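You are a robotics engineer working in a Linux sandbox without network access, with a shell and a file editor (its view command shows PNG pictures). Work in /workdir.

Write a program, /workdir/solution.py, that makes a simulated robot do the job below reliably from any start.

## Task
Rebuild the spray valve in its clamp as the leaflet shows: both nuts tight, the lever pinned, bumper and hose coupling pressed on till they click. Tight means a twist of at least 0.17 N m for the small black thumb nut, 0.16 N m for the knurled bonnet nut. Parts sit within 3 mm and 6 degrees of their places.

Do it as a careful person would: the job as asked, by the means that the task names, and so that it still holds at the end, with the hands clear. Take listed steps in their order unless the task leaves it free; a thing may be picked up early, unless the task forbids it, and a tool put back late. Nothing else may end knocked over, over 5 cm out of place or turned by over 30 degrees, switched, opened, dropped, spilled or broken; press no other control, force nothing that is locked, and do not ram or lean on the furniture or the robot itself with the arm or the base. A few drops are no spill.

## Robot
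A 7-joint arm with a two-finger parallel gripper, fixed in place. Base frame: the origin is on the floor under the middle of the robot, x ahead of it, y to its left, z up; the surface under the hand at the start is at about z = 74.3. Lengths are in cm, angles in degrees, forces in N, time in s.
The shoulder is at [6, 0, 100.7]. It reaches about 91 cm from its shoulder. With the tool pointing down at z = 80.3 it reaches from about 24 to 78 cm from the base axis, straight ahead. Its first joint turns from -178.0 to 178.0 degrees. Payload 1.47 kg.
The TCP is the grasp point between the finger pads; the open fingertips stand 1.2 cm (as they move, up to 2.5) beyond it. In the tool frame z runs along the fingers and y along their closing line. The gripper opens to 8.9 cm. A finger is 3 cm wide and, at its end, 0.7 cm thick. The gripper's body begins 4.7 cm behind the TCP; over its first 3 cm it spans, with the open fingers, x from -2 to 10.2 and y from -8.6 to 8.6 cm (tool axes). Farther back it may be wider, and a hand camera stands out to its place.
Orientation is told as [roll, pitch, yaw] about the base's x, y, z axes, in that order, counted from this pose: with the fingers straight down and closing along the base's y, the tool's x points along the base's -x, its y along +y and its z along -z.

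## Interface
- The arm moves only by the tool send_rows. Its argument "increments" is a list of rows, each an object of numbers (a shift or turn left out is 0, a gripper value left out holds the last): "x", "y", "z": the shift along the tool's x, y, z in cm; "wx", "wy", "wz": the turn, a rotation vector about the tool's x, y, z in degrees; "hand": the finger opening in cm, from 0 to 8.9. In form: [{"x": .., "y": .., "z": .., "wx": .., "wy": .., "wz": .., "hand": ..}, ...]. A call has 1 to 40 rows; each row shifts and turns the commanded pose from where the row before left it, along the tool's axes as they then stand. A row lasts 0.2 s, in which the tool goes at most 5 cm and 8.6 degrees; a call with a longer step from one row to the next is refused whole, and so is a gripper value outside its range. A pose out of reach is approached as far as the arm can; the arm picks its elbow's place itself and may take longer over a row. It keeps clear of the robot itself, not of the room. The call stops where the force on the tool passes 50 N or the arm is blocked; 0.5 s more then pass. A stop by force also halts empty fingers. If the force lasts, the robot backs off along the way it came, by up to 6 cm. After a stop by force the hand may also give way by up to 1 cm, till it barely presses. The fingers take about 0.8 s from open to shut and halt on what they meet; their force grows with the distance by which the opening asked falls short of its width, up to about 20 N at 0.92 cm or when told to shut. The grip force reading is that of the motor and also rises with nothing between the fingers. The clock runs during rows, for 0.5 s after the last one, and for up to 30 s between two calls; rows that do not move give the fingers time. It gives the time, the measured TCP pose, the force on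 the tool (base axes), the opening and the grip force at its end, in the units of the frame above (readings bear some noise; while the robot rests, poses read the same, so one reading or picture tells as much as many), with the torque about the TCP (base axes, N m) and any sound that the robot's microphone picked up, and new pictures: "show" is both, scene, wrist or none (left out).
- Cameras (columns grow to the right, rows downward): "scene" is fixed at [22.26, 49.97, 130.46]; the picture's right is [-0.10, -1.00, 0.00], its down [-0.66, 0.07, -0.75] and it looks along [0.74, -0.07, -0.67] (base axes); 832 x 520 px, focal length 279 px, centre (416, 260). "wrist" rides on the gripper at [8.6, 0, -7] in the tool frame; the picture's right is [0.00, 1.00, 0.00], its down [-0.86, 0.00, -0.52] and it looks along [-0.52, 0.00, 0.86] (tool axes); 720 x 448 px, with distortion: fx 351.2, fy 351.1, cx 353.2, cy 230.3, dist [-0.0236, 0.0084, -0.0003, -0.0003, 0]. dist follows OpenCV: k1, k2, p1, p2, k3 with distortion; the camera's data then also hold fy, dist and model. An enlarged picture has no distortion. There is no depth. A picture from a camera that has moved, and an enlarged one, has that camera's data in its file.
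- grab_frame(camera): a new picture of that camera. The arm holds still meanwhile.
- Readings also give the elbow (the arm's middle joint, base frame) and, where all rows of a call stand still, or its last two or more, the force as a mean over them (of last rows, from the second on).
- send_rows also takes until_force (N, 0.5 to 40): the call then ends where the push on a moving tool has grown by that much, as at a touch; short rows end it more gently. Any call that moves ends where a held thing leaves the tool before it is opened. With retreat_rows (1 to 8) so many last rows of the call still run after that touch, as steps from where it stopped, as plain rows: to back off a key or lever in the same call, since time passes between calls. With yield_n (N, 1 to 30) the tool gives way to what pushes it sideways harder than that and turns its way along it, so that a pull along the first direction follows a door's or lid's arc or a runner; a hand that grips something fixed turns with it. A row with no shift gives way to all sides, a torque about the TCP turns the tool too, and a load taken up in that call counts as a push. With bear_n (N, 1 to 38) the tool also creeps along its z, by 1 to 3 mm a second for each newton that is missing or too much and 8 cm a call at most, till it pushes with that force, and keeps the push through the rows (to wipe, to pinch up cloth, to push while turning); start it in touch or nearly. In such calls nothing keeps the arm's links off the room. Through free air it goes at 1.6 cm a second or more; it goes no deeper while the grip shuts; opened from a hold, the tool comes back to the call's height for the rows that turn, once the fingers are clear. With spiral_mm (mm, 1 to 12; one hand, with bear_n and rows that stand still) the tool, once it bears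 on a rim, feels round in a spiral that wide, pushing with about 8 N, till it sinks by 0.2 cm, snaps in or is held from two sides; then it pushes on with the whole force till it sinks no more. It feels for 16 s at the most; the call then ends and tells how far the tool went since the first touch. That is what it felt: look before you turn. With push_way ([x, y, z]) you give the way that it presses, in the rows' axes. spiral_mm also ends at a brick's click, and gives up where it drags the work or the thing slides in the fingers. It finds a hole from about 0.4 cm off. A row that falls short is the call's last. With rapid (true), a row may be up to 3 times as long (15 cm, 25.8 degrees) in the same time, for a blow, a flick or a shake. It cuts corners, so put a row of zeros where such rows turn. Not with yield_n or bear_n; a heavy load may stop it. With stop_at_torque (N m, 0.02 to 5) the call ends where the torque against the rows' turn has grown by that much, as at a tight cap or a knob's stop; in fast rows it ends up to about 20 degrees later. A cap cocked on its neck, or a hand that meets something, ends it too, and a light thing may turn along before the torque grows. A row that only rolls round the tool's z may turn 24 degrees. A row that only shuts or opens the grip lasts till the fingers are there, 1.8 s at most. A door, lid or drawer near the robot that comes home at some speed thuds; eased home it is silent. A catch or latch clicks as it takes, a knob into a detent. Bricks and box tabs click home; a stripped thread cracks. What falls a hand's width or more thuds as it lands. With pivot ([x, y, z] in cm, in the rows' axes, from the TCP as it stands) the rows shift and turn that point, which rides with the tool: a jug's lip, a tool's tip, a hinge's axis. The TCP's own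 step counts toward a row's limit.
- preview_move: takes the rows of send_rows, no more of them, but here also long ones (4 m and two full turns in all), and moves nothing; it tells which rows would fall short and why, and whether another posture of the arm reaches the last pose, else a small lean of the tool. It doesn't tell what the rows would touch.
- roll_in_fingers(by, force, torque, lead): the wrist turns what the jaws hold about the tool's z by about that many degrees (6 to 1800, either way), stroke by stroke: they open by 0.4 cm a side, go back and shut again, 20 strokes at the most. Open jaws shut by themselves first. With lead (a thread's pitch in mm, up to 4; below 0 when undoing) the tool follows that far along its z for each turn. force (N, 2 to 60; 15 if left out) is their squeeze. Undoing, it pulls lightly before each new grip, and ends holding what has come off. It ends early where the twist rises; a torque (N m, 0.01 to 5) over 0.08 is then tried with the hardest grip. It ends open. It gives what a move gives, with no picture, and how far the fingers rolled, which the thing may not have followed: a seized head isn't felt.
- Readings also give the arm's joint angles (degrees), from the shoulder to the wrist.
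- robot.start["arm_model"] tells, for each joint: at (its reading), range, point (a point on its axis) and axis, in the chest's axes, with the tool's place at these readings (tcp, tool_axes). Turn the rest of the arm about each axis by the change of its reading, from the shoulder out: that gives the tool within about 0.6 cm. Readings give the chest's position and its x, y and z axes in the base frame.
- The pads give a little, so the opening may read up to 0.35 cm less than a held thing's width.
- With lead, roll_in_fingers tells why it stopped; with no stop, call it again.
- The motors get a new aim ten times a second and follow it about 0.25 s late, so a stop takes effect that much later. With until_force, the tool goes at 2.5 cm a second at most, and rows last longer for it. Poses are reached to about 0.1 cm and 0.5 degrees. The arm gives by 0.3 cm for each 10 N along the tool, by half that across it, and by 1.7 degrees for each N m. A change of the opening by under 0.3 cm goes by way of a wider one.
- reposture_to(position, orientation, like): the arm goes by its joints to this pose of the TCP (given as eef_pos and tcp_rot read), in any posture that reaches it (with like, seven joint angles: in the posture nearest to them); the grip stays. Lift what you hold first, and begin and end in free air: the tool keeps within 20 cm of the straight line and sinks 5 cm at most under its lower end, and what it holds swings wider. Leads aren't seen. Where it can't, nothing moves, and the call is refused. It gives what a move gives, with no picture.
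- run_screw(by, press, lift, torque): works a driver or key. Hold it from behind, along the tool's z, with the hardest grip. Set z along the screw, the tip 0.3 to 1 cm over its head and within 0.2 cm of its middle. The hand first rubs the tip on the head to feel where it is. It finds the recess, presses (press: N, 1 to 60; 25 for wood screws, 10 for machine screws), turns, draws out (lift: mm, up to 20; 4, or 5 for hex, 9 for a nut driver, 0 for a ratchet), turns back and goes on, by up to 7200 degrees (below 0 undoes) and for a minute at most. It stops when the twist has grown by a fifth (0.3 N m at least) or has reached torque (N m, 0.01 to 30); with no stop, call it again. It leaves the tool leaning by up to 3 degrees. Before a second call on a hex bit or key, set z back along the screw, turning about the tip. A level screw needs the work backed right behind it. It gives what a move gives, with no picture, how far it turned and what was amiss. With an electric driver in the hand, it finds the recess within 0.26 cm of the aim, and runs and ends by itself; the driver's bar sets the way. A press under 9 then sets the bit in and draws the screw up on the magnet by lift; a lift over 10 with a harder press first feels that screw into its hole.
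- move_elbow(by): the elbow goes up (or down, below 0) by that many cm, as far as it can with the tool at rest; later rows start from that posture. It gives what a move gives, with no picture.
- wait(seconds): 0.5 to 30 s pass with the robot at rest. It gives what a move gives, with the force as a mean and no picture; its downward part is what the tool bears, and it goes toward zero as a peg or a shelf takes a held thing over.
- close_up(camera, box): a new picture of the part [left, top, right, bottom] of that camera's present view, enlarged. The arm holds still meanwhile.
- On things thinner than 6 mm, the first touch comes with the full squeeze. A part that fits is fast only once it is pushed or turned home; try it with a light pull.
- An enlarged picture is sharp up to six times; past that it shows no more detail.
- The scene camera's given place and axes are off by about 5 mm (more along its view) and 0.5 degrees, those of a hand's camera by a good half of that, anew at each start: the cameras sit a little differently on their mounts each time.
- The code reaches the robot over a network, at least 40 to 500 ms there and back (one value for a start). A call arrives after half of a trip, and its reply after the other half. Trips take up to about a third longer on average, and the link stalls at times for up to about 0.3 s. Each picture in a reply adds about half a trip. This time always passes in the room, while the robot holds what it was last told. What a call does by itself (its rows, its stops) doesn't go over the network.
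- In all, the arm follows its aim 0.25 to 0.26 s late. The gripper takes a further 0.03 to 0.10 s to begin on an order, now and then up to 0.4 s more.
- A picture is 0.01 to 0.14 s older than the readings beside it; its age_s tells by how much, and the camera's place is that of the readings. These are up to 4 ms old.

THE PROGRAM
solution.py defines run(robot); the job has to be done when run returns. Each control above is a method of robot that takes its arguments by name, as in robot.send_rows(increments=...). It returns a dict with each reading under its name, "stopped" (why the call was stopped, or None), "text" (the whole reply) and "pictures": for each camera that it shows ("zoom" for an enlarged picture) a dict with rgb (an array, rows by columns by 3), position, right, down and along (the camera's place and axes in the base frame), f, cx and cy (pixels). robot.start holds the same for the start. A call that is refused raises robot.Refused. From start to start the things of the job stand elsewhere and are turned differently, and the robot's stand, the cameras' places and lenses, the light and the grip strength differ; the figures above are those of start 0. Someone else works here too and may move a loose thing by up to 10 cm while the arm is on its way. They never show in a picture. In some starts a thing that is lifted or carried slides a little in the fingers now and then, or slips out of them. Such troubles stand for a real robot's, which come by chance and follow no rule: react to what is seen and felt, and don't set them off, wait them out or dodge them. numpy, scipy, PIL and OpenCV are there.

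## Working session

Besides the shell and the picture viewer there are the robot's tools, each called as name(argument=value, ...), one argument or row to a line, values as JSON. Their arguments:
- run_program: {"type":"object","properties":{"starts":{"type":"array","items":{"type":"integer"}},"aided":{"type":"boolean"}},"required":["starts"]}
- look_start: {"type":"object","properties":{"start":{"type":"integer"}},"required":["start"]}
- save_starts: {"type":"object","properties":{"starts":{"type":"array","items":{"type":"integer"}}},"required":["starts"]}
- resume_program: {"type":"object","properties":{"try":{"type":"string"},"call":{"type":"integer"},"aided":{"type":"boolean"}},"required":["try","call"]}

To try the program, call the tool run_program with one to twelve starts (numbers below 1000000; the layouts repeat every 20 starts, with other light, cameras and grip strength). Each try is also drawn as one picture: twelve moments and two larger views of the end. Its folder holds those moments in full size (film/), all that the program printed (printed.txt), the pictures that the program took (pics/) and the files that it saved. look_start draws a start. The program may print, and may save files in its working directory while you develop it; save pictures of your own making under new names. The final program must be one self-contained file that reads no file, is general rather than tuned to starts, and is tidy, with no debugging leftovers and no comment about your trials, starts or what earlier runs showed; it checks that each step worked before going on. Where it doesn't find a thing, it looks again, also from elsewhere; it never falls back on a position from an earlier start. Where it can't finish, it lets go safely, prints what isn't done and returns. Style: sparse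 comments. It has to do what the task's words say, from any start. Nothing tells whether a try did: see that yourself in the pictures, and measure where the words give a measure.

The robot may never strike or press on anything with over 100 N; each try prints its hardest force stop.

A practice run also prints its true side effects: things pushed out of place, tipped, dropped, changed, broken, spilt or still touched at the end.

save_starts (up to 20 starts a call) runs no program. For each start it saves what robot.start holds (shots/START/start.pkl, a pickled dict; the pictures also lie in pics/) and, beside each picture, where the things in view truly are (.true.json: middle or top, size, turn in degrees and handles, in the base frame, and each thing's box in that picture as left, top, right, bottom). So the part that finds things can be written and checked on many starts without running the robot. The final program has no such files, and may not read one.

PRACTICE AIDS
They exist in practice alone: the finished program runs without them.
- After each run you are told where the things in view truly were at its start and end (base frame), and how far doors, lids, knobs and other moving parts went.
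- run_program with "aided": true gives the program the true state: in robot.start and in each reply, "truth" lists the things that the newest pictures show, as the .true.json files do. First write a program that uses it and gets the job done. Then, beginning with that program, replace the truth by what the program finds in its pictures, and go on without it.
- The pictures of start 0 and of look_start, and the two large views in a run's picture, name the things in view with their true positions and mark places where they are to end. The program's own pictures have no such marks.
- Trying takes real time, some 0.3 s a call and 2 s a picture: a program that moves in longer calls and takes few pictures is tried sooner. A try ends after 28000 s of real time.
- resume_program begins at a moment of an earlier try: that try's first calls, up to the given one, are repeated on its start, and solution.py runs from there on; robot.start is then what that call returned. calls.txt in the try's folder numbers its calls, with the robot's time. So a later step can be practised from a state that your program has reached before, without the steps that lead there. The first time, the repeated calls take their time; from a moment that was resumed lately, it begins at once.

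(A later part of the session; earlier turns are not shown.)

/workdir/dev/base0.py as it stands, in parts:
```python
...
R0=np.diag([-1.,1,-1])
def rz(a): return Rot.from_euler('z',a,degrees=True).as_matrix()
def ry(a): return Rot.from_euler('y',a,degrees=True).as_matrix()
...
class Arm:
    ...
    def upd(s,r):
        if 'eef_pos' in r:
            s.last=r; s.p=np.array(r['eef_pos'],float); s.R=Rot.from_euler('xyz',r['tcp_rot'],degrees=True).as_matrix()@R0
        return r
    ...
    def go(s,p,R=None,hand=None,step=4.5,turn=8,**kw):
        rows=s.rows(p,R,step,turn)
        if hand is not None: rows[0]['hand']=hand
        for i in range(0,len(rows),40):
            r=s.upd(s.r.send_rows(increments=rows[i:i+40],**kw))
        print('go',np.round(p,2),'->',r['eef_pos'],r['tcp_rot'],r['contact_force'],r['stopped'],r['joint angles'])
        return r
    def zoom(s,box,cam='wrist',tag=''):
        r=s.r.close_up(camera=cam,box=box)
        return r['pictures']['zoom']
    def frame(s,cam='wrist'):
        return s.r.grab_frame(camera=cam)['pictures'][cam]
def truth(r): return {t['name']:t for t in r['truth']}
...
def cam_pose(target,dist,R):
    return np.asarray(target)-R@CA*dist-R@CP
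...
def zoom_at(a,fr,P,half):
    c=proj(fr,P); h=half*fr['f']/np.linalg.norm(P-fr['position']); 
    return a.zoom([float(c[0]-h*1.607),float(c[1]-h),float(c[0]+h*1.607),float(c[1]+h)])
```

```bash
cd /workdir; cat runs/006_start6/printed.txt | cut -c1-700
```

```text
go [ 48.4 -22.   88.3] -> [48.32, -22.02, 88.39] [-0.1, 0.0, 29.9] [-0.4, 1.0, 0.8] None [-15.3, 7.3, -12.4, 122.8, 1.9, 50.0, 121.2]
time: 1.9
eef_pos: [48.32, -22.02, 88.39]
tcp_rot: [-0.1, 0.0, 29.9]
contact_force: [-0.4, 1.0, 0.8]
moment: [-0.04, 0.01, 0.03]
grip_width: 8.89
gripper_force: 0.0
joint angles: [-15.3, 7.3, -12.4, 122.8, 1.9, 50.0, 121.2]
elbow: [14.08, -3.5, 129.14]
joints allow a turn about the tool's z of: [50.0, -300.0]
chest position: [-0.02, 0.01, 100.71]
chest axes: [[1.0, 0.0, 0.0], [0.0, 1.0, 0.0], [0.0, 0.0, 1.0]]
wait 3.0 [48.32, -22.03, 88.26] [-0.1, -0.1, 30.0] [0.4, 0.3, -0.8] [0.03, -0.01, -0.04] 8.89 0.0
wait 4.1 [48.32, -22.03, 88.26] [-0.1, -0.1, 30.0] [-0.6, 0.1, 0.2] [0.01, 0.01, -0.04] 8.89 0.1
wait 5.2 [48.32, -22.03, 88.26] [-0.1, -0.1, 30.0] [0.0, -0.1, 0.5] [0.02, 0.0, 0.01] 8.89 0.1
zero 6.0 [48.32, -22.03, 88.26] [-0.1, -0.1, 30.0] [0.7, -0.3, -0.1] [0.01, 0.0, -0.01] 8.89 0.1
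zero 6.8 [48.32, -22.03, 88.26] [-0.1, -0.1, 30.0] [0.8, 0.5, 0.5] [0.01, 0.01, -0.05] 8.89 0.0
go [ 48.4 -22.   88.3] -> [48.4, -21.98, 88.26] [-0.1, -0.1, 30.0] [-0.9, 0.4, -0.4] None [-15.3, 7.5, -12.4, 122.9, 2.1, 49.7, 121.1]
go [ 48.4 -22.   88.3] -> [48.42, -21.98, 88.36] [0.4, 0.1, 29.9] [1.4, 0.0, 1.0] None [-15.4, 7.7, -12.4, 122.3, 2.3, 50.6, 120.9]
go [ 48.4 -22.   88.3] -> [48.46, -22.01, 88.31] [-0.1, -0.1, 30.0] [-0.8, 0.3, 0.3] None [-15.3, 7.5, -12.4, 122.7, 2.1, 49.8, 121.1]
x.02 10.0 [48.45, -22.03, 88.31] [-0.1, -0.1, 29.9] [0.0, 0.0, 0.4] [-0.01, 0.02, -0.03] 8.89 0.0
x.02 10.8 [48.45, -22.03, 88.31] [-0.1, -0.1, 29.9] [1.1, 0.0, 1.0] [0.0, 0.02, -0.04] 8.89 0.2
x.02 11.6 [48.45, -22.03, 88.31] [-0.1, -0.1, 29.9] [-0.8, -0.2, 0.0] [0.01, -0.01, 0.0] 8.89 0.0
x.02 12.4 [48.45, -22.03, 88.31] [-0.1, -0.1, 29.9] [0.2, -0.8, 0.2] [0.01, 0.04, 0.0] 8.89 0.1
x.02 13.2 [48.45, -22.03, 88.31] [-0.1, -0.1, 29.9] [1.1, -0.9, 0.3] [0.0, 0.02, 0.03] 8.89 0.1
x.02 14.0 [48.34, -22.1, 88.32] [-0.1, -0.1, 29.9] [-0.5, -1.1, -0.6] [0.0, -0.03, 0.0] 8.89 0.1
x-.02 14.8 [48.35, -22.09, 88.32] [-0.1, -0.1, 29.9] [-0.3, -0.5, 0.3] [-0.01, 0.02, -0.01] 8.89 0.0
x-.02 15.6 [48.37, -22.1, 88.42] [-0.1, -0.1, 29.9] [0.5, 0.1, 0.3] [-0.03, 0.0, -0.02] 8.89 0.0
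x-.02 16.4 [48.37, -22.1, 88.41] [-0.1, -0.1, 29.9] [0.7, -0.2, -0.3] [-0.04, -0.01, -0.01] 8.89 0.1
x-.02 17.2 [48.43, -22.01, 88.43] [-0.1, -0.1, 30.0] [-0.7, -0.8, -1.1] [0.02, 0.01, -0.01] 8.89 0.1
x-.02 18.0 [48.43, -22.02, 88.43] [-0.1, 0.0, 29.9] [0.5, 0.0, 0.0] [0.02, 0.0, -0.03] 8.89 0.0
x-.02 18.8 [48.43, -22.02, 88.43] [-0.1, -0.1, 29.9] [0.2, 0.0, -0.5] [0.0, -0.01, 0.02] 8.89 0.1
y.1 19.6 [48.32, -21.96, 88.3] [-0.1, 0.0, 30.0] [0.1, -0.1, -0.1] [-0.01, 0.0, 0.0] 8.89 0.0
y.1 20.4 [48.3, -21.88, 88.31] [-0.1, 0.0, 30.0] [0.1, -0.6, -0.3] [0.01, 0.0, 0.03] 8.89 0.1
y.1 21.2 [48.26, -21.74, 88.31] [-0.1, 0.0, 30.0] [0.3, 0.4, 0.4] [0.02, -0.02, -0.01] 8.89 0.1
y-.1 22.0 [48.36, -21.8, 88.3] [-0.1, -0.1, 29.9] [0.0, -0.6, 0.4] [0.01, -0.05, 0.0] 8.89 0.0
y-.1 22.8 [48.43, -21.89, 88.31] [-0.1, -0.1, 29.9] [0.3, -0.7, 0.2] [-0.01, -0.03, -0.03] 8.89 0.1
y-.1 23.6 [48.51, -21.96, 88.32] [-0.1, -0.1, 29.9] [-0.1, 0.6, -0.3] [0.02, 0.0, -0.02] 8.89 0.1
z1 24.9 [48.42, -22.03, 87.3] [-0.1, 0.0, 29.9] [0.2, 0.2, -0.7] [0.0, -0.02, 0.0] 8.89 0.0
z1 26.4 [48.54, -22.04, 86.34] [-0.1, 0.0, 29.9] [-0.2, -0.5, -0.5] [0.03, 0.01, 0.02] 8.89 0.0
z1 27.8 [48.54, -22.01, 85.31] [-0.1, 0.0, 30.0] [0.1, -0.5, 1.1] [0.02, -0.01, 0.01] 8.89 0.1
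z-1 28.6 [48.47, -21.99, 86.45] [-0.1, -0.1, 29.9] [0.4, 0.5, -0.7] [0.02, -0.02, -0.04] 8.89 0.0
z-1 29.4 [48.47, -21.97, 87.39] [-0.2, -0.1, 30.0] [-0.1, -0.4, -0.7] [0.01, -0.01, 0.0] 8.89 0.0
z-1 30.1 [48.51, -22.04, 88.34] [-0.2, -0.1, 30.0] [0.1, -1.0, 0.1] [0.04, -0.01, 0.04] 8.89 0.0
z1 31.3 [48.48, -22.1, 87.25] [-0.1, 0.0, 29.9] [-0.1, -0.4, -0.5] [0.0, 0.02, 0.0] 8.89 0.1
z1 32.5 [48.52, -22.02, 86.31] [-0.1, 0.0, 30.0] [-0.9, -0.9, -0.9] [0.01, 0.01, 0.03] 8.89 0.2
z1 33.7 [48.49, -21.99, 85.36] [-0.1, 0.0, 29.9] [0.5, 0.6, -0.5] [0.0, -0.02, 0.02] 8.89 0.2
z-3 34.9 [48.6, -22.0, 88.28] [-0.1, -0.1, 29.9] [0.4, -0.2, 0.6] [-0.02, 0.01, -0.01] 8.89 0.1
wz 36.1 [48.58, -22.01, 88.38] [-0.1, 0.0, 50.2] [0.4, 0.3, -0.1] [0.03, 0.03, -0.01] 8.89 0.0
wz 37.3 [48.51, -21.99, 88.28] [-0.1, 0.1, 70.1] [-0.3, 0.6, -0.4] [-0.02, 0.0, -0.02] 8.89 0.1
wz 38.5 [48.5, -21.99, 88.28] [-0.1, 0.1, 50.1] [-0.6, 0.4, 0.1] [0.02, -0.02, 0.01] 8.89 0.0
wz 39.7 [48.51, -21.97, 88.28] [-0.1, 0.1, 30.0] [-0.6, 0.6, -0.8] [0.02, 0.0, 0.01] 8.89 0.0
hand6 40.9 [48.51, -21.97, 88.28] [-0.1, 0.1, 30.0] [-0.4, 0.0, 1.1] [0.03, 0.01, -0.02] 5.98 0.0
hand4 42.1 [48.51, -21.97, 88.28] [-0.1, 0.1, 30.0] [0.6, 0.0, 0.0] [-0.01, 0.01, -0.01] 3.99 0.1
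hand2 43.3 [48.51, -21.97, 88.28] [-0.1, 0.1, 30.0] [-0.3, 0.7, 0.6] [0.01, 0.01, 0.02] 2.0 0.0
hand1 44.7 [48.51, -21.97, 88.28] [-0.1, 0.1, 30.0] [0.1, 0.1, -0.5] [0.0, 0.02, -0.03] 1.0 0.1
hand0 45.7 [48.51, -21.97, 88.28] [-0.1, 0.1, 30.0] [-0.3, 0.2, -0.7] [-0.02, -0.02, 0.02] 0.0 22.9
hand1 46.9 [48.51, -21.97, 88.28] [-0.1, 0.1, 30.0] [-0.8, 1.1, -0.1] [-0.01, 0.03, -0.02] 1.02 0.1
hand1.2 48.2 [48.51, -21.97, 88.28] [-0.1, 0.1, 30.0] [0.4, -0.5, -0.1] [0.0, 0.01, -0.03] 1.2 0.1
hand1.4 49.5 [48.51, -21.97, 88.28] [-0.1, 0.1, 30.0] [-0.2, 0.3, -0.9] [-0.03, -0.01, 0.03] 1.42 0.1
hand2 50.5 [48.51, -21.97, 88.28] [-0.1, 0.1, 30.0] [0.0, -0.1, 0.1] [-0.02, -0.01, 0.03] 1.98 0.0
hand8.9 51.9 [48.51, -21.97, 88.28] [-0.1, 0.1, 30.0] [0.6, -0.3, -0.2] [0.01, 0.03, 0.0] 8.89 0.1
{'stopped': None, 'text': 'would fall short: row 1 (row 1: the arm is stretched; short by 6.8 cm and 0.0 degrees; no clear posture reaches the last pose from here; it does with the tool turned by [15.0, -26.0, 0.0] degrees about the base axes)', 'would fall short': 'row 1 (row 1: the arm is stretched; short by 6.8 cm and 0.0 degrees; no clear posture reaches the last pose from here; it does with the tool turned by [15.0, -26.0, 0.0] degrees about the base axes)', 'truth': [{'name': 'face gasket', 'centre': [46.7, -8.4, 74.5], 'size': [4.2, 4.2, 0.5], 'yaw': -73.0, 'tilt': 0, 'foot_top_z': [74.3, 74.8]}, {'name': 'spray face', 'centre': [67.8, -19.6, 74.7], 'size': [4.2, 4.2, 0.9], 'yaw': 119
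{'stopped': None, 'text': 'every row is in reach', 'every row is in reach': '', 'truth': [{'name': 'face gasket', 'centre': [46.7, -8.4, 74.5], 'size': [4.2, 4.2, 0.5], 'yaw': -73.0, 'tilt': 0, 'foot_top_z': [74.3, 74.8]}, {'name': 'spray face', 'centre': [67.8, -19.6, 74.7], 'size': [4.2, 4.2, 0.9], 'yaw': 119.0, 'tilt': 0, 'foot_top_z': [74.3, 75.2]}, {'name': 'valve spring', 'centre': [55.6, 3.3, 74.9], 'size': [1.2, 1.2, 1.8], 'yaw': 146.0, 'tilt': 0, 'foot_top_z': [74.0, 75.8]}, {'name': 'valve stem', 'centre': [32.6, -39.2, 75.4], 'size': [1.2, 1.2, 2.8], 'yaw': 161.0, 'tilt': 0, 'foot_top_z': [74.0, 76.8]}, {'name': 'grip sleeve', 'centre': [48.4, -42.0, 75.6], 'size': [2.7, 2.7, 6.8]
```

```bash
cd /workdir/dev; cat >> base0.py <<'E'
def yaw_path(a,p,yaw,tilt,hand=None,extra=2):
    # go to Rz(yaw)*tilt*R0 turning the way joint 7 allows
    x=a.R@np.array([0,1.,0]); y0=np.degrees(np.arctan2(-x[0],x[1]))
    az0=np.degrees(np.arctan2(a.p[1],a.p[0]-6)); az1=np.degrees(np.arctan2(p[1],p[0]-6))
    j7=a.last['joint angles'][6]
    psi0=(y0-az0)%360; psi0+=360*round((180-j7-psi0)/360)
    psi1=(yaw-az1)%360
    dy=(psi1+az1)-(psi0+az0)
    T0=rz(-y0)@a.R@R0; w=Rot.from_matrix(tilt@T0.T).as_rotvec(degrees=True)
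    n=int(np.ceil(max(1,np.linalg.norm(p-a.p)/4.5,(abs(dy)+np.linalg.norm(w))/8)))
    rows=[];pc,Rc=a.p,a.R
    for i in range(1,n+1):
        pn=a.p+(p-a.p)*i/n; Rn=rz(y0+dy*i/n)@Rot.from_rotvec(w*i/n,degrees=True).as_matrix()@T0@R0
        rows+=a.rows(pn,Rn,5,8.6,pc,Rc); pc,Rc=pn,Rn
    if hand is not None: rows[0]['hand']=hand
    rows+=[{}]*extra
    for i in range(0,len(rows),40): r=a.upd(a.r.send_rows(increments=rows[i:i+40]))
    print('yp',np.round(p,1),'->',r['eef_pos'],r['tcp_rot'],r['stopped'],r['joint angles'])
def save(name,obj): pickle.dump(obj,open(name,'wb'))
E
cat > e4.py <<'E'
def run(robot):
    a=Arm(robot)
    T=truth(robot.start); sl=T['grip sleeve']
    M=rz(sl['yaw']); o=np.array([*sl['centre'][:2],74.3])
    W=lambda u,v,z: o+M@np.array([u,v,z],float)
    data=[]
    tgt=W(9.5,25,8)
    for yaw,pitch,d in [(10,-35,21),(10,0,20),(50,-20,20),(90,0,19),(90,-30,20),(90,15,22),(135,10,20),(180,0,20),(180,30,20),(225,10,20),(270,0,19),(270,-30,20),(270,15,26),(310,-20,20)]:
        R=M@rz(yaw)@ry(pitch)@R0
        yaw_path(a,cam_pose(tgt,d,R),sl['yaw']+yaw,ry(pitch))
        a.upd(robot.wait(seconds=0.5))
        fr=a.frame()
        zs=[zoom_at(a,fr,W(9.5,v,z),3) for v,z in ((30.2,8),(24,9.5),(18.5,6.5),(8,4.5))]
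        data.append(dict(last={k:a.last[k] for k in ('eef_pos','tcp_rot','joint angles')},fr=fr,zs=zs))
    save('data.pkl',data)
E
cat base0.py e4.py > ../solution.py
```

```text
(no output)
```

run_program(
  starts=[6],
  aided=true,
)

```text
start 6: the program crashed; ended at 4 s after 7 calls; force stops 0; side effects: none; picture: runs/007_start6/film.png
truly, at the start (base frame, cm): face gasket middle [46.7, -8.4, 74.5], turned -73.0 degrees; spray face middle [67.8, -19.6, 74.7], turned 119.0 degrees; valve spring middle [55.6, 3.3, 74.9], turned 146.0 degrees; valve stem middle [32.6, -39.2, 75.4], turned 161.0 degrees; grip sleeve middle [48.4, -42.0, 75.6], turned 0.0 degrees; squeeze lever middle [51.7, -27.6, 74.9], turned 67.0 degrees; pivot pin middle [43.6, -33.5, 76.1], turned -90.0 degrees; small black thumb nut middle [34.5, -9.3, 74.6], turned -19.0 degrees; rubber bumper middle [61.8, -1.8, 75.5], turned 18.0 degrees; knurled bonnet nut middle [52.4, -58.5, 74.7], turned 127.0 degrees; hose coupling middle [41.0, -42.9, 75.5], turned 180.0 degrees
truly, at the end (base frame, cm): face gasket middle [46.7, -8.4, 74.5], turned -73.0 degrees; spray face middle [67.8, -19.6, 74.7], turned 119.0 degrees; valve spring middle [55.6, 3.3, 74.9], turned 146.0 degrees; valve stem middle [32.6, -39.2, 75.4], turned 161.0 degrees; grip sleeve middle [48.4, -42.0, 75.6], turned 0.0 degrees; squeeze lever middle [51.7, -27.6, 74.9], turned 67.0 degrees; small black thumb nut middle [34.5, -9.3, 74.6], turned -19.0 degrees; rubber bumper middle [61.8, -1.8, 75.5], turned 18.0 degrees; knurled bonnet nut middle [52.4, -58.5, 74.7], turned 127.0 degrees; hose coupling middle [41.0, -42.9, 75.5], turned 180.0 degrees; spray valve leaflet middle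 [85.1, -25.6, 87.3], turned -96.0 degrees
yp [ 49.9 -18.4  90. ] -> [49.73, -18.32, 89.89] [0.0, -35.1, 10.2] None [-1.9, -5.6, -23.2, 143.8, 56.7, 20.9, 94.1]
Traceback (most recent call last):
  File "solution.py", line 78, in run
    zs=[zoom_at(a,fr,W(9.5,v,z),3) for v,z in ((30.2,8),(24,9.5),(18.5,6.5),(8,4.5))]
        ~~~~~~~^^^^^^^^^^^^^^^^^^^
  File "solution.py", line 46, in zoom_at
    return a.zoom([float(c[0]-h*1.607),float(c[1]-h),float(c[0]+h*1.607),float(c[1]+h)])
           ~~~~~~^^^^^^^^^^^^^^^^^^^^^^^^^^^^^^^^^^^^^^^^^^^^^^^^^^^^^^^^^^^^^^^^^^^^^^^
  File "solution.py", line 33, in zoom
    r=s.r.close_up(camera=cam,box=box)
Refused: -14.028167082064641 is not a number from 0 to 720
```

```bash
cd /workdir/dev; python3 - <<'E'
s=open('base0.py').read()
s=s.replace("    return a.zoom([float(c[0]-h*1.607)","    c=[np.clip(c[0],h*1.607+.01,719.99-h*1.607),np.clip(c[1],h+.01,447.99-h)]\n    return a.zoom([float(c[0]-h*1.607)")
open('base0.py','w').write(s)
E
cat base0.py e4.py > ../solution.py
```

```text
(no output)
```

run_program(
  starts=[6],
  aided=true,
)

```text
start 6: the program ran to its end; ended at 58 s after 98 calls; force stops 0; side effects: none; picture: runs/008_start6/film.png
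truly, at the start (base frame, cm): face gasket middle [46.7, -8.4, 74.5], turned -73.0 degrees; spray face middle [67.8, -19.6, 74.7], turned 119.0 degrees; valve spring middle [55.6, 3.3, 74.9], turned 146.0 degrees; valve stem middle [32.6, -39.2, 75.4], turned 161.0 degrees; grip sleeve middle [48.4, -42.0, 75.6], turned 0.0 degrees; squeeze lever middle [51.7, -27.6, 74.9], turned 67.0 degrees; pivot pin middle [43.6, -33.5, 76.1], turned -90.0 degrees; small black thumb nut middle [34.5, -9.3, 74.6], turned -19.0 degrees; rubber bumper middle [61.8, -1.8, 75.5], turned 18.0 degrees; knurled bonnet nut middle [52.4, -58.5, 74.7], turned 127.0 degrees; hose coupling middle [41.0, -42.9, 75.5], turned 180.0 degrees
truly, at the end (base frame, cm): face gasket middle [46.7, -8.4, 74.5], turned -73.0 degrees; spray face middle [67.8, -19.6, 74.7], turned 119.0 degrees; valve spring middle [55.6, 3.3, 74.9], turned 146.0 degrees; valve stem middle [32.6, -39.2, 75.4], turned 161.0 degrees; grip sleeve middle [48.4, -42.0, 75.6], turned 0.0 degrees; squeeze lever middle [51.7, -27.6, 74.9], turned 67.0 degrees; pivot pin middle [43.6, -33.5, 76.1], turned -90.0 degrees; small black thumb nut middle [34.5, -9.3, 74.6], turned -19.0 degrees; rubber bumper middle [61.8, -1.8, 75.5], turned 18.0 degrees; knurled bonnet nut middle [52.4, -58.5, 74.7], turned 127.0 degrees; hose coupling middle [41.0, -42.9, 75.5], turned 180.0 degrees; spray valve leaflet middle [85.1, -25.6, 87.3], turned -96.0 degrees
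yp [ 49.9 -18.4  90. ] -> [49.75, -18.38, 89.89] [0.1, -34.9, 9.9] None [-1.9, -5.5, -23.2, 143.7, 56.3, 20.9, 94.7]
yp [ 56.2 -17.3  92.4] -> [56.28, -17.39, 92.51] [0.1, -0.2, 10.0] None [-2.4, 14.5, -18.3, 106.6, 5.4, 59.6, 147.1]
yp [ 54.6 -20.9  91.2] -> [54.67, -20.81, 91.24] [-0.2, -20.1, 50.3] None [-16.4, 12.7, -14.6, 113.0, 28.5, 54.7, 82.4]
yp [ 57.9 -18.2  91.6] -> [57.94, -18.23, 91.52] [0.3, -0.2, 89.7] None [-9.0, 18.5, -11.7, 102.2, 4.4, 60.0, 68.0]
yp [ 57.9 -23.6  90.2] -> [57.82, -23.51, 90.25] [-0.3, -29.8, 90.5] None [-28.9, 36.1, -7.7, 78.5, 28.4, 85.1, 46.3]
yp [ 57.9 -16.6  94.5] -> [58.05, -16.65, 94.51] [0.3, 14.8, 89.8] None [0.6, 13.8, -14.3, 105.5, -13.1, 58.6, 83.6]
yp [ 57.9 -17.   92.6] -> [57.86, -17.05, 92.52] [-0.2, 10.3, 135.0] None [-7.4, 10.7, -9.7, 113.8, -4.0, 46.6, 30.6]
yp [ 59.6 -17.   92.4] -> [59.57, -16.96, 92.39] [0.3, -0.1, 180.0] None [-14.1, 19.6, -3.8, 98.8, 1.1, 61.6, -18.2]
yp [ 54.3 -17.   91.9] -> [54.41, -16.98, 91.93] [-0.2, 29.8, -180.0] None [-17.6, -1.7, -2.1, 137.7, 32.4, 18.5, -48.4]
yp [ 57.9 -17.   92.6] -> [57.81, -17.09, 92.63] [0.1, 10.1, -135.0] None [-18.7, 13.5, -3.1, 108.3, 12.1, 54.7, -73.3]
yp [ 57.9 -15.8  91.6] -> [57.94, -15.76, 91.58] [0.0, 0.3, -89.7] None [-18.2, 16.6, 1.3, 104.5, -0.1, 59.0, -107.1]
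yp [ 57.9 -10.4  90.2] -> [57.87, -10.31, 90.11] [0.1, -30.1, -90.2] None [0.2, 15.5, -0.6, 112.1, -36.1, 57.9, -69.1]
yp [ 57.9 -16.3  98.3] -> [57.95, -16.44, 98.42] [0.0, 14.8, -89.9] None [-23.4, 18.5, 0.3, 90.3, 13.8, 77.6, -117.0]
yp [ 54.6 -13.1  91.2] -> [54.56, -13.15, 91.15] [-0.2, -19.9, -49.8] None [-14.7, 1.2, 2.9, 130.5, -22.2, 34.5, -125.2]
```

```bash
ls /workdir/runs/008_start6
```

```text
calls.txt
data.pkl
film
film.png
pics
printed.txt
solution.py
```

```bash
cd /workdir/dev; cat > view.py <<'E'
import numpy as np, cv2
from PIL import Image
def mont(ims,cols,scale=1,out='/workdir/pics/m.png',rot=False,labels=None):
    h,w=ims[0].shape[:2]; w,h=int(w*scale),int(h*scale)
    M=np.zeros((h*((len(ims)+cols-1)//cols),w*cols,3),np.uint8)
    for k,i in enumerate(ims):
        if i.ndim==2: i=np.dstack([i]*3)
        i=cv2.resize(np.ascontiguousarray(i).astype(np.uint8),(w,h),interpolation=cv2.INTER_AREA if scale<1 else cv2.INTER_CUBIC)
        if rot: i=np.ascontiguousarray(i[::-1,::-1])
        cv2.putText(i,str(k if labels is None else labels[k]),(3,14),0,0.5,(255,255,0),1)
        M[k//cols*h:k//cols*h+h,k%cols*w:k%cols*w+w]=i
    Image.fromarray(M).save(out)
E
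python3 -c "
import pickle;from view import *
D=pickle.load(open('../runs/008_start6/data.pkl','rb'))
mont([d['zs'][0]['rgb'] for d in D],4,0.55)
print({k:v for k,v in D[0]['zs'][0].items() if k!='rgb'})
"
```

```text
{'position': array([ 38.81, -20.19,  90.57]), 'right': array([-1.725e-01,  9.850e-01,  4.000e-04]), 'down': array([0.3993, 0.0696, 0.9142]), 'along': array([ 0.9004,  0.1579, -0.4054]), 'f': 1665.2, 'cx': -20.3, 'cy': 175.6, 'age_s': 0.053}
```

View /workdir/pics/m.png

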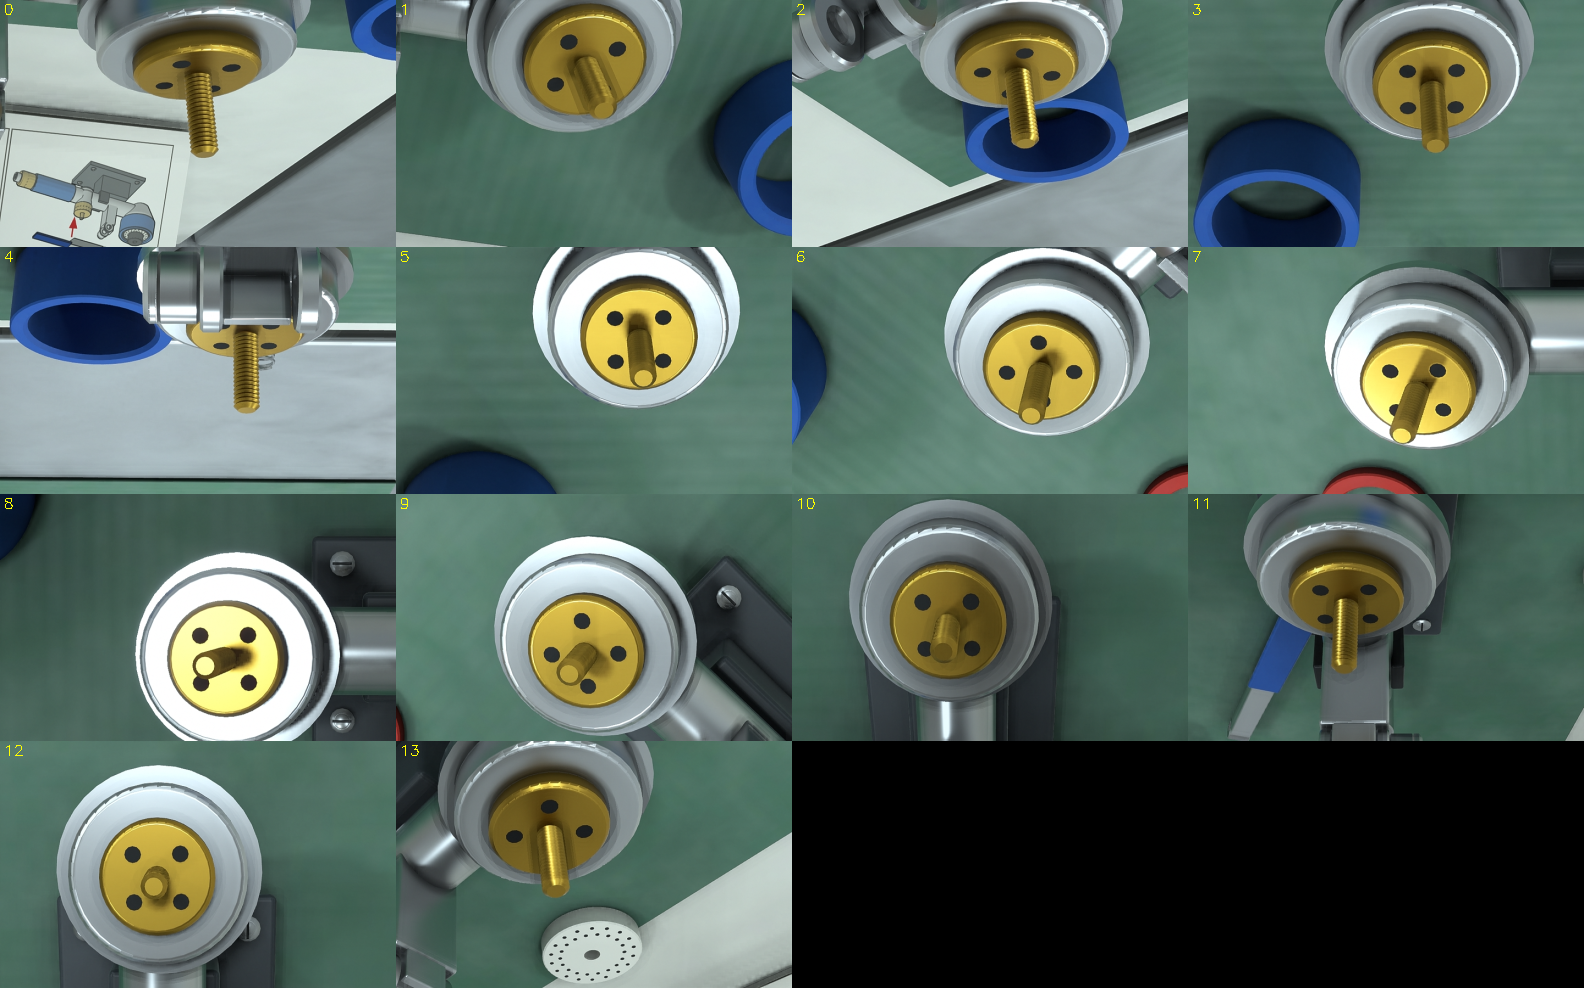

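```bash
cd /workdir/dev; cat > ba1.py <<'E'
import pickle,numpy as np,cv2
from scipy.spatial.transform import Rotation as Rot
from scipy.optimize import least_squares
from scipy import ndimage as ndi
from view import *
np.set_printoptions(precision=3,suppress=True,linewidth=160)
def holes(rgb):
    f=cv2.GaussianBlur(rgb.astype(np.float32),(0,0),1.2)
    y=(np.minimum(f[...,0],f[...,1]*1.2)-f[...,2])/(f[...,0]+20)
    m=y>0.3
    lab,n=ndi.label(ndi.binary_fill_holes(m)&~m)
    out=[]
    for i in range(1,n+1):
        k=lab==i; A=k.sum()
        if A<80 or A>2500: continue
        ring=ndi.binary_dilation(k,iterations=6)&~ndi.binary_dilation(k,iterations=3)
        g=f[...,0]; lo=np.median(g[k]); hi=np.median(g[ring])
        if lo>0.6*hi: continue
        k2=ndi.binary_dilation(k,iterations=3)&(g<(lo+hi)/2)
        c=max(cv2.findContours(k2.astype(np.uint8),0,1)[0],key=len)
        e=cv2.fitEllipse(c)
        if abs(k2.sum()/(np.pi/4*(e[1][0]+1)*(e[1][1]+1))-1)>0.08: continue
        out.append(np.array(ndi.center_of_mass(k2))[::-1])
    return out
def cam(p,d):
    R=np.array([p['right'],p['down'],p['along']]).T
    return p['position']+R@d[:3], R@Rot.from_rotvec(d[3:6],degrees=True).as_matrix()
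def proj(p,d,P,off=0.):
    c,R=cam(p,d); q=(P-c)@R
    s=1+(d[6] if len(d)>6 else 0)
    return np.array([p['cx'],p['cy']])+s*p['f']*q[...,:2]/q[...,2:]+off
if __name__=='__main__':
    D=pickle.load(open('../runs/008_start6/data.pkl','rb'))
    obs=[(i,d['zs'][0],h) for i,d in enumerate(D) for h in holes(d['zs'][0]['rgb'])]
    print(np.bincount([o[0] for o in obs]))
    def pts(x):
        a=np.radians(x[3]+45+90*np.arange(4)); return x[:3]+x[4]*np.c_[np.cos(a),np.sin(a),0*a]
    def res0(x):
        return np.concatenate([(proj(p,x[5:],x[:3])-h)/p['f']*20 for i,p,h in obs])
    x=least_squares(lambda x:res0(np.r_[x,0,.85,np.zeros(6)]),[58,-12,82]).x; print(x)
    def res(x):
        r=[]
        for i,p,h in obs:
            q=proj(p,x[5:],pts(x),-0.5)-h; r.append(q[np.argmin((q**2).sum(1))]/p['f']*200)
        return np.concatenate(r)
    for nf in (6,7):
        s=least_squares(res,np.r_[x,0,.85,np.zeros(nf)],loss='soft_l1',f_scale=0.3); print(s.x, 'rms mm',np.sqrt(np.mean(s.fun**2)))
        r=s.fun.reshape(-1,2)
        for i in range(len(D)): 
            k=[j for j,o in enumerate(obs) if o[0]==i]
            if k: print(i,r[k].mean(0),r[k].std(0))
    for d in D:
        R=Rot.from_euler('xyz',d['last']['tcp_rot'],degrees=True).as_matrix()@np.diag([-1,1,-1]); p=d['fr']
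        print(R.T@(p['position']-d['last']['eef_pos']),R.T@p['along'],R.T@p['right'])
E
python3 ba1.py
```

```text
[3 3 3 4 2 4 3 4 3 4 4 4 4 3]
[ 56.809 -12.222  81.47 ]
[ 56.848 -12.291  81.607   0.908   0.814  -0.022  -0.095   0.405  -0.294  -0.072  -0.078] rms mm 0.14367726953295584
0 [-0.062 -0.087] [0.11  0.007]
1 [0.007 0.067] [0.011 0.005]
2 [0.092 0.075] [0.044 0.003]
3 [-0.079  0.006] [0.013 0.008]
4 [-0.23 -0.01] [0.01  0.008]
5 [-0.017 -0.019] [0.03  0.005]
6 [ 0.07 -0.15] [0.015 0.017]
7 [0.074 0.193] [0.31  0.099]
8 [0.018 0.054] [0.024 0.036]
9 [ 0.116 -0.051] [0.011 0.01 ]
10 [ 0.221 -0.066] [0.117 0.012]
11 [-0.341  0.129] [0.051 0.032]
12 [-0.027  0.012] [0.017 0.018]
13 [ 0.087 -0.188] [0.026 0.008]
[ 56.859 -12.359  81.607   0.954   0.803  -0.029  -0.087   0.421  -0.272  -0.049  -0.126   0.014] rms mm 0.13839425153015314
0 [-0.076 -0.113] [0.119 0.006]
1 [0.016 0.016] [0.016 0.003]
2 [0.146 0.041] [0.04  0.011]
3 [-0.068  0.04 ] [0.025 0.012]
4 [-0.222 -0.004] [0.025 0.01 ]
5 [-0.015  0.008] [0.035 0.012]
6 [ 0.031 -0.127] [0.006 0.023]
7 [0.045 0.141] [0.301 0.103]
8 [0.007 0.062] [0.019 0.034]
9 [ 0.143 -0.09 ] [0.006 0.011]
10 [ 0.248 -0.029] [0.121 0.032]
11 [-0.294  0.148] [0.04  0.057]
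12 [-0.036  0.01 ] [0.015 0.013]
13 [ 0.034 -0.155] [0.038 0.014]
[ 8.715  0.12  -6.884] [-0.518 -0.001  0.855] [0.    1.    0.001]
[ 8.638  0.128 -6.84 ] [-0.517 -0.     0.856] [0.001 1.    0.001]
[ 8.615  0.063 -6.829] [-0.518  0.     0.856] [0.001 1.    0.   ]
[ 8.496  0.031 -6.83 ] [-0.517 -0.     0.856] [0.001 1.    0.001]
[ 8.629  0.059 -6.81 ] [-0.518  0.     0.856] [0.001 1.    0.   ]
[ 8.485  0.044 -6.901] [-0.516 -0.     0.856] [0.001 1.    0.001]
[ 8.483 -0.066 -6.894] [-0.517  0.001  0.856] [ 0.001  1.    -0.001]
[ 8.598 -0.109 -6.866] [-0.517  0.     0.856] [0.001 1.    0.   ]
[ 8.545 -0.104 -6.872] [-0.518  0.001  0.856] [0.002 1.    0.   ]
[ 8.645 -0.13  -6.841] [-0.518  0.     0.856] [0.001 1.    0.001]
[ 8.736 -0.05  -6.854] [-0.517  0.002  0.856] [ 0.002  1.    -0.001]
[ 8.801 -0.017 -6.951] [-0.517  0.001  0.856] [ 0.     1.    -0.001]
[ 8.702 -0.052 -6.823] [-0.518  0.001  0.856] [ 0.001  1.    -0.001]
[ 8.765  0.037 -6.906] [-0.518  0.001  0.856] [ 0.001  1.    -0.   ]
```

```bash
cd /workdir/dev; cat > e5.py <<'E'
def run(robot):
    a=Arm(robot)
    T=truth(robot.start); sl=T['grip sleeve']
    M=rz(sl['yaw']); o=np.array([*sl['centre'][:2],74.3])
    W=lambda u,v,z: o+M@np.array([u,v,z],float)
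    data={}
    def shot(name,tgt,yaw,pitch,d,half):
        R=M@rz(yaw)@ry(pitch)@R0
        P=cam_pose(tgt,d,R)
        if np.linalg.norm(P-a.p)>9:
            a.go([a.p[0],a.p[1],max(a.p[2],92)])
            yaw_path(a,np.array([P[0],P[1],92]),sl['yaw']+yaw,ry(pitch),extra=0)
        yaw_path(a,P,sl['yaw']+yaw,ry(pitch))
        a.upd(robot.wait(seconds=0.5))
        fr=a.frame() if name=='x' else a.zoom([0,0,720,448])
        z=zoom_at(a,fr,tgt,half)
        data.setdefault(name,[]).append(dict(last={k:a.last[k] for k in ('eef_pos','tcp_rot','joint angles')},fr=fr,z=z))
    for n,half,vs in [('valve stem',2.2,[(90,0,15),(180,-20,17)]),('small black thumb nut',2,[(180,0,15),(90,-15,16)]),('face gasket',3,[(90,0,15),(180,10,17)]),
        ('valve spring',2,[(90,0,15),(20,-15,17)]),('rubber bumper',4,[(20,0,19),(270,0,19)]),('spray face',3,[(90,0,21),(270,-10,22)]),('squeeze lever',5,[(160,0,20),(20,-20,22),(90,0,20)]),
        ('pivot pin',2.5,[(90,0,16),(180,-10,17),(270,-10,17),(20,-20,17)]),('grip sleeve',4,[(90,-20,18),(180,10,18),(270,-20,18)]),('hose coupling',2.2,[(90,-20,17),(180,10,16),(270,-20,17)]),('knurled bonnet nut',2.2,[(90,0,15),(0,-15,16)])]:
        for yaw,pitch,d in vs: shot(n,np.array(T[n]['centre']),yaw,pitch,d,half)
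    save('data.pkl',data)
E
cat base0.py e5.py | sed "s/^    print('yp'/    if r['stopped']: print('yp'/; s/^        print('go'/        if r['stopped']: print('go'/" > ../solution.py
```

```text
(no output)
```

run_program(
  starts=[6],
  aided=true,
)

```text
start 6: the program ran to its end; ended at 168 s after 130 calls; force stops 0; side effects: none; picture: runs/009_start6/film.png
truly, at the start (base frame, cm): face gasket middle [46.7, -8.4, 74.5], turned -73.0 degrees; spray face middle [67.8, -19.6, 74.7], turned 119.0 degrees; valve spring middle [55.6, 3.3, 74.9], turned 146.0 degrees; valve stem middle [32.6, -39.2, 75.4], turned 161.0 degrees; grip sleeve middle [48.4, -42.0, 75.6], turned 0.0 degrees; squeeze lever middle [51.7, -27.6, 74.9], turned 67.0 degrees; pivot pin middle [43.6, -33.5, 76.1], turned -90.0 degrees; small black thumb nut middle [34.5, -9.3, 74.6], turned -19.0 degrees; rubber bumper middle [61.8, -1.8, 75.5], turned 18.0 degrees; knurled bonnet nut middle [52.4, -58.5, 74.7], turned 127.0 degrees; hose coupling middle [41.0, -42.9, 75.5], turned 180.0 degrees
truly, at the end (base frame, cm): face gasket middle [46.7, -8.4, 74.5], turned -73.0 degrees; spray face middle [67.8, -19.6, 74.7], turned 119.0 degrees; valve spring middle [55.6, 3.3, 74.9], turned 146.0 degrees; valve stem middle [32.6, -39.2, 75.4], turned 161.0 degrees; grip sleeve middle [48.4, -42.0, 75.6], turned 0.0 degrees; squeeze lever middle [51.7, -27.6, 74.9], turned 67.0 degrees; pivot pin middle [43.6, -33.5, 76.1], turned -90.0 degrees; small black thumb nut middle [34.5, -9.3, 74.6], turned -19.0 degrees; rubber bumper middle [61.8, -1.8, 75.5], turned 18.0 degrees; knurled bonnet nut middle [52.4, -58.5, 74.7], turned 127.0 degrees; hose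 coupling middle [39.8, -52.7, 75.2], turned 38.0 degrees
```

```bash
cd /workdir/dev; python3 -c "
import pickle;from view import *
D=pickle.load(open('../runs/009_start6/data.pkl','rb'))
L=[d['z']['rgb'] for k in D for d in D[k]]
mont(L[:12],4,0.68,rot=True); mont(L[12:],4,0.68,out='/workdir/pics/m2.png',rot=True)
"
```

```text
(no output)
```

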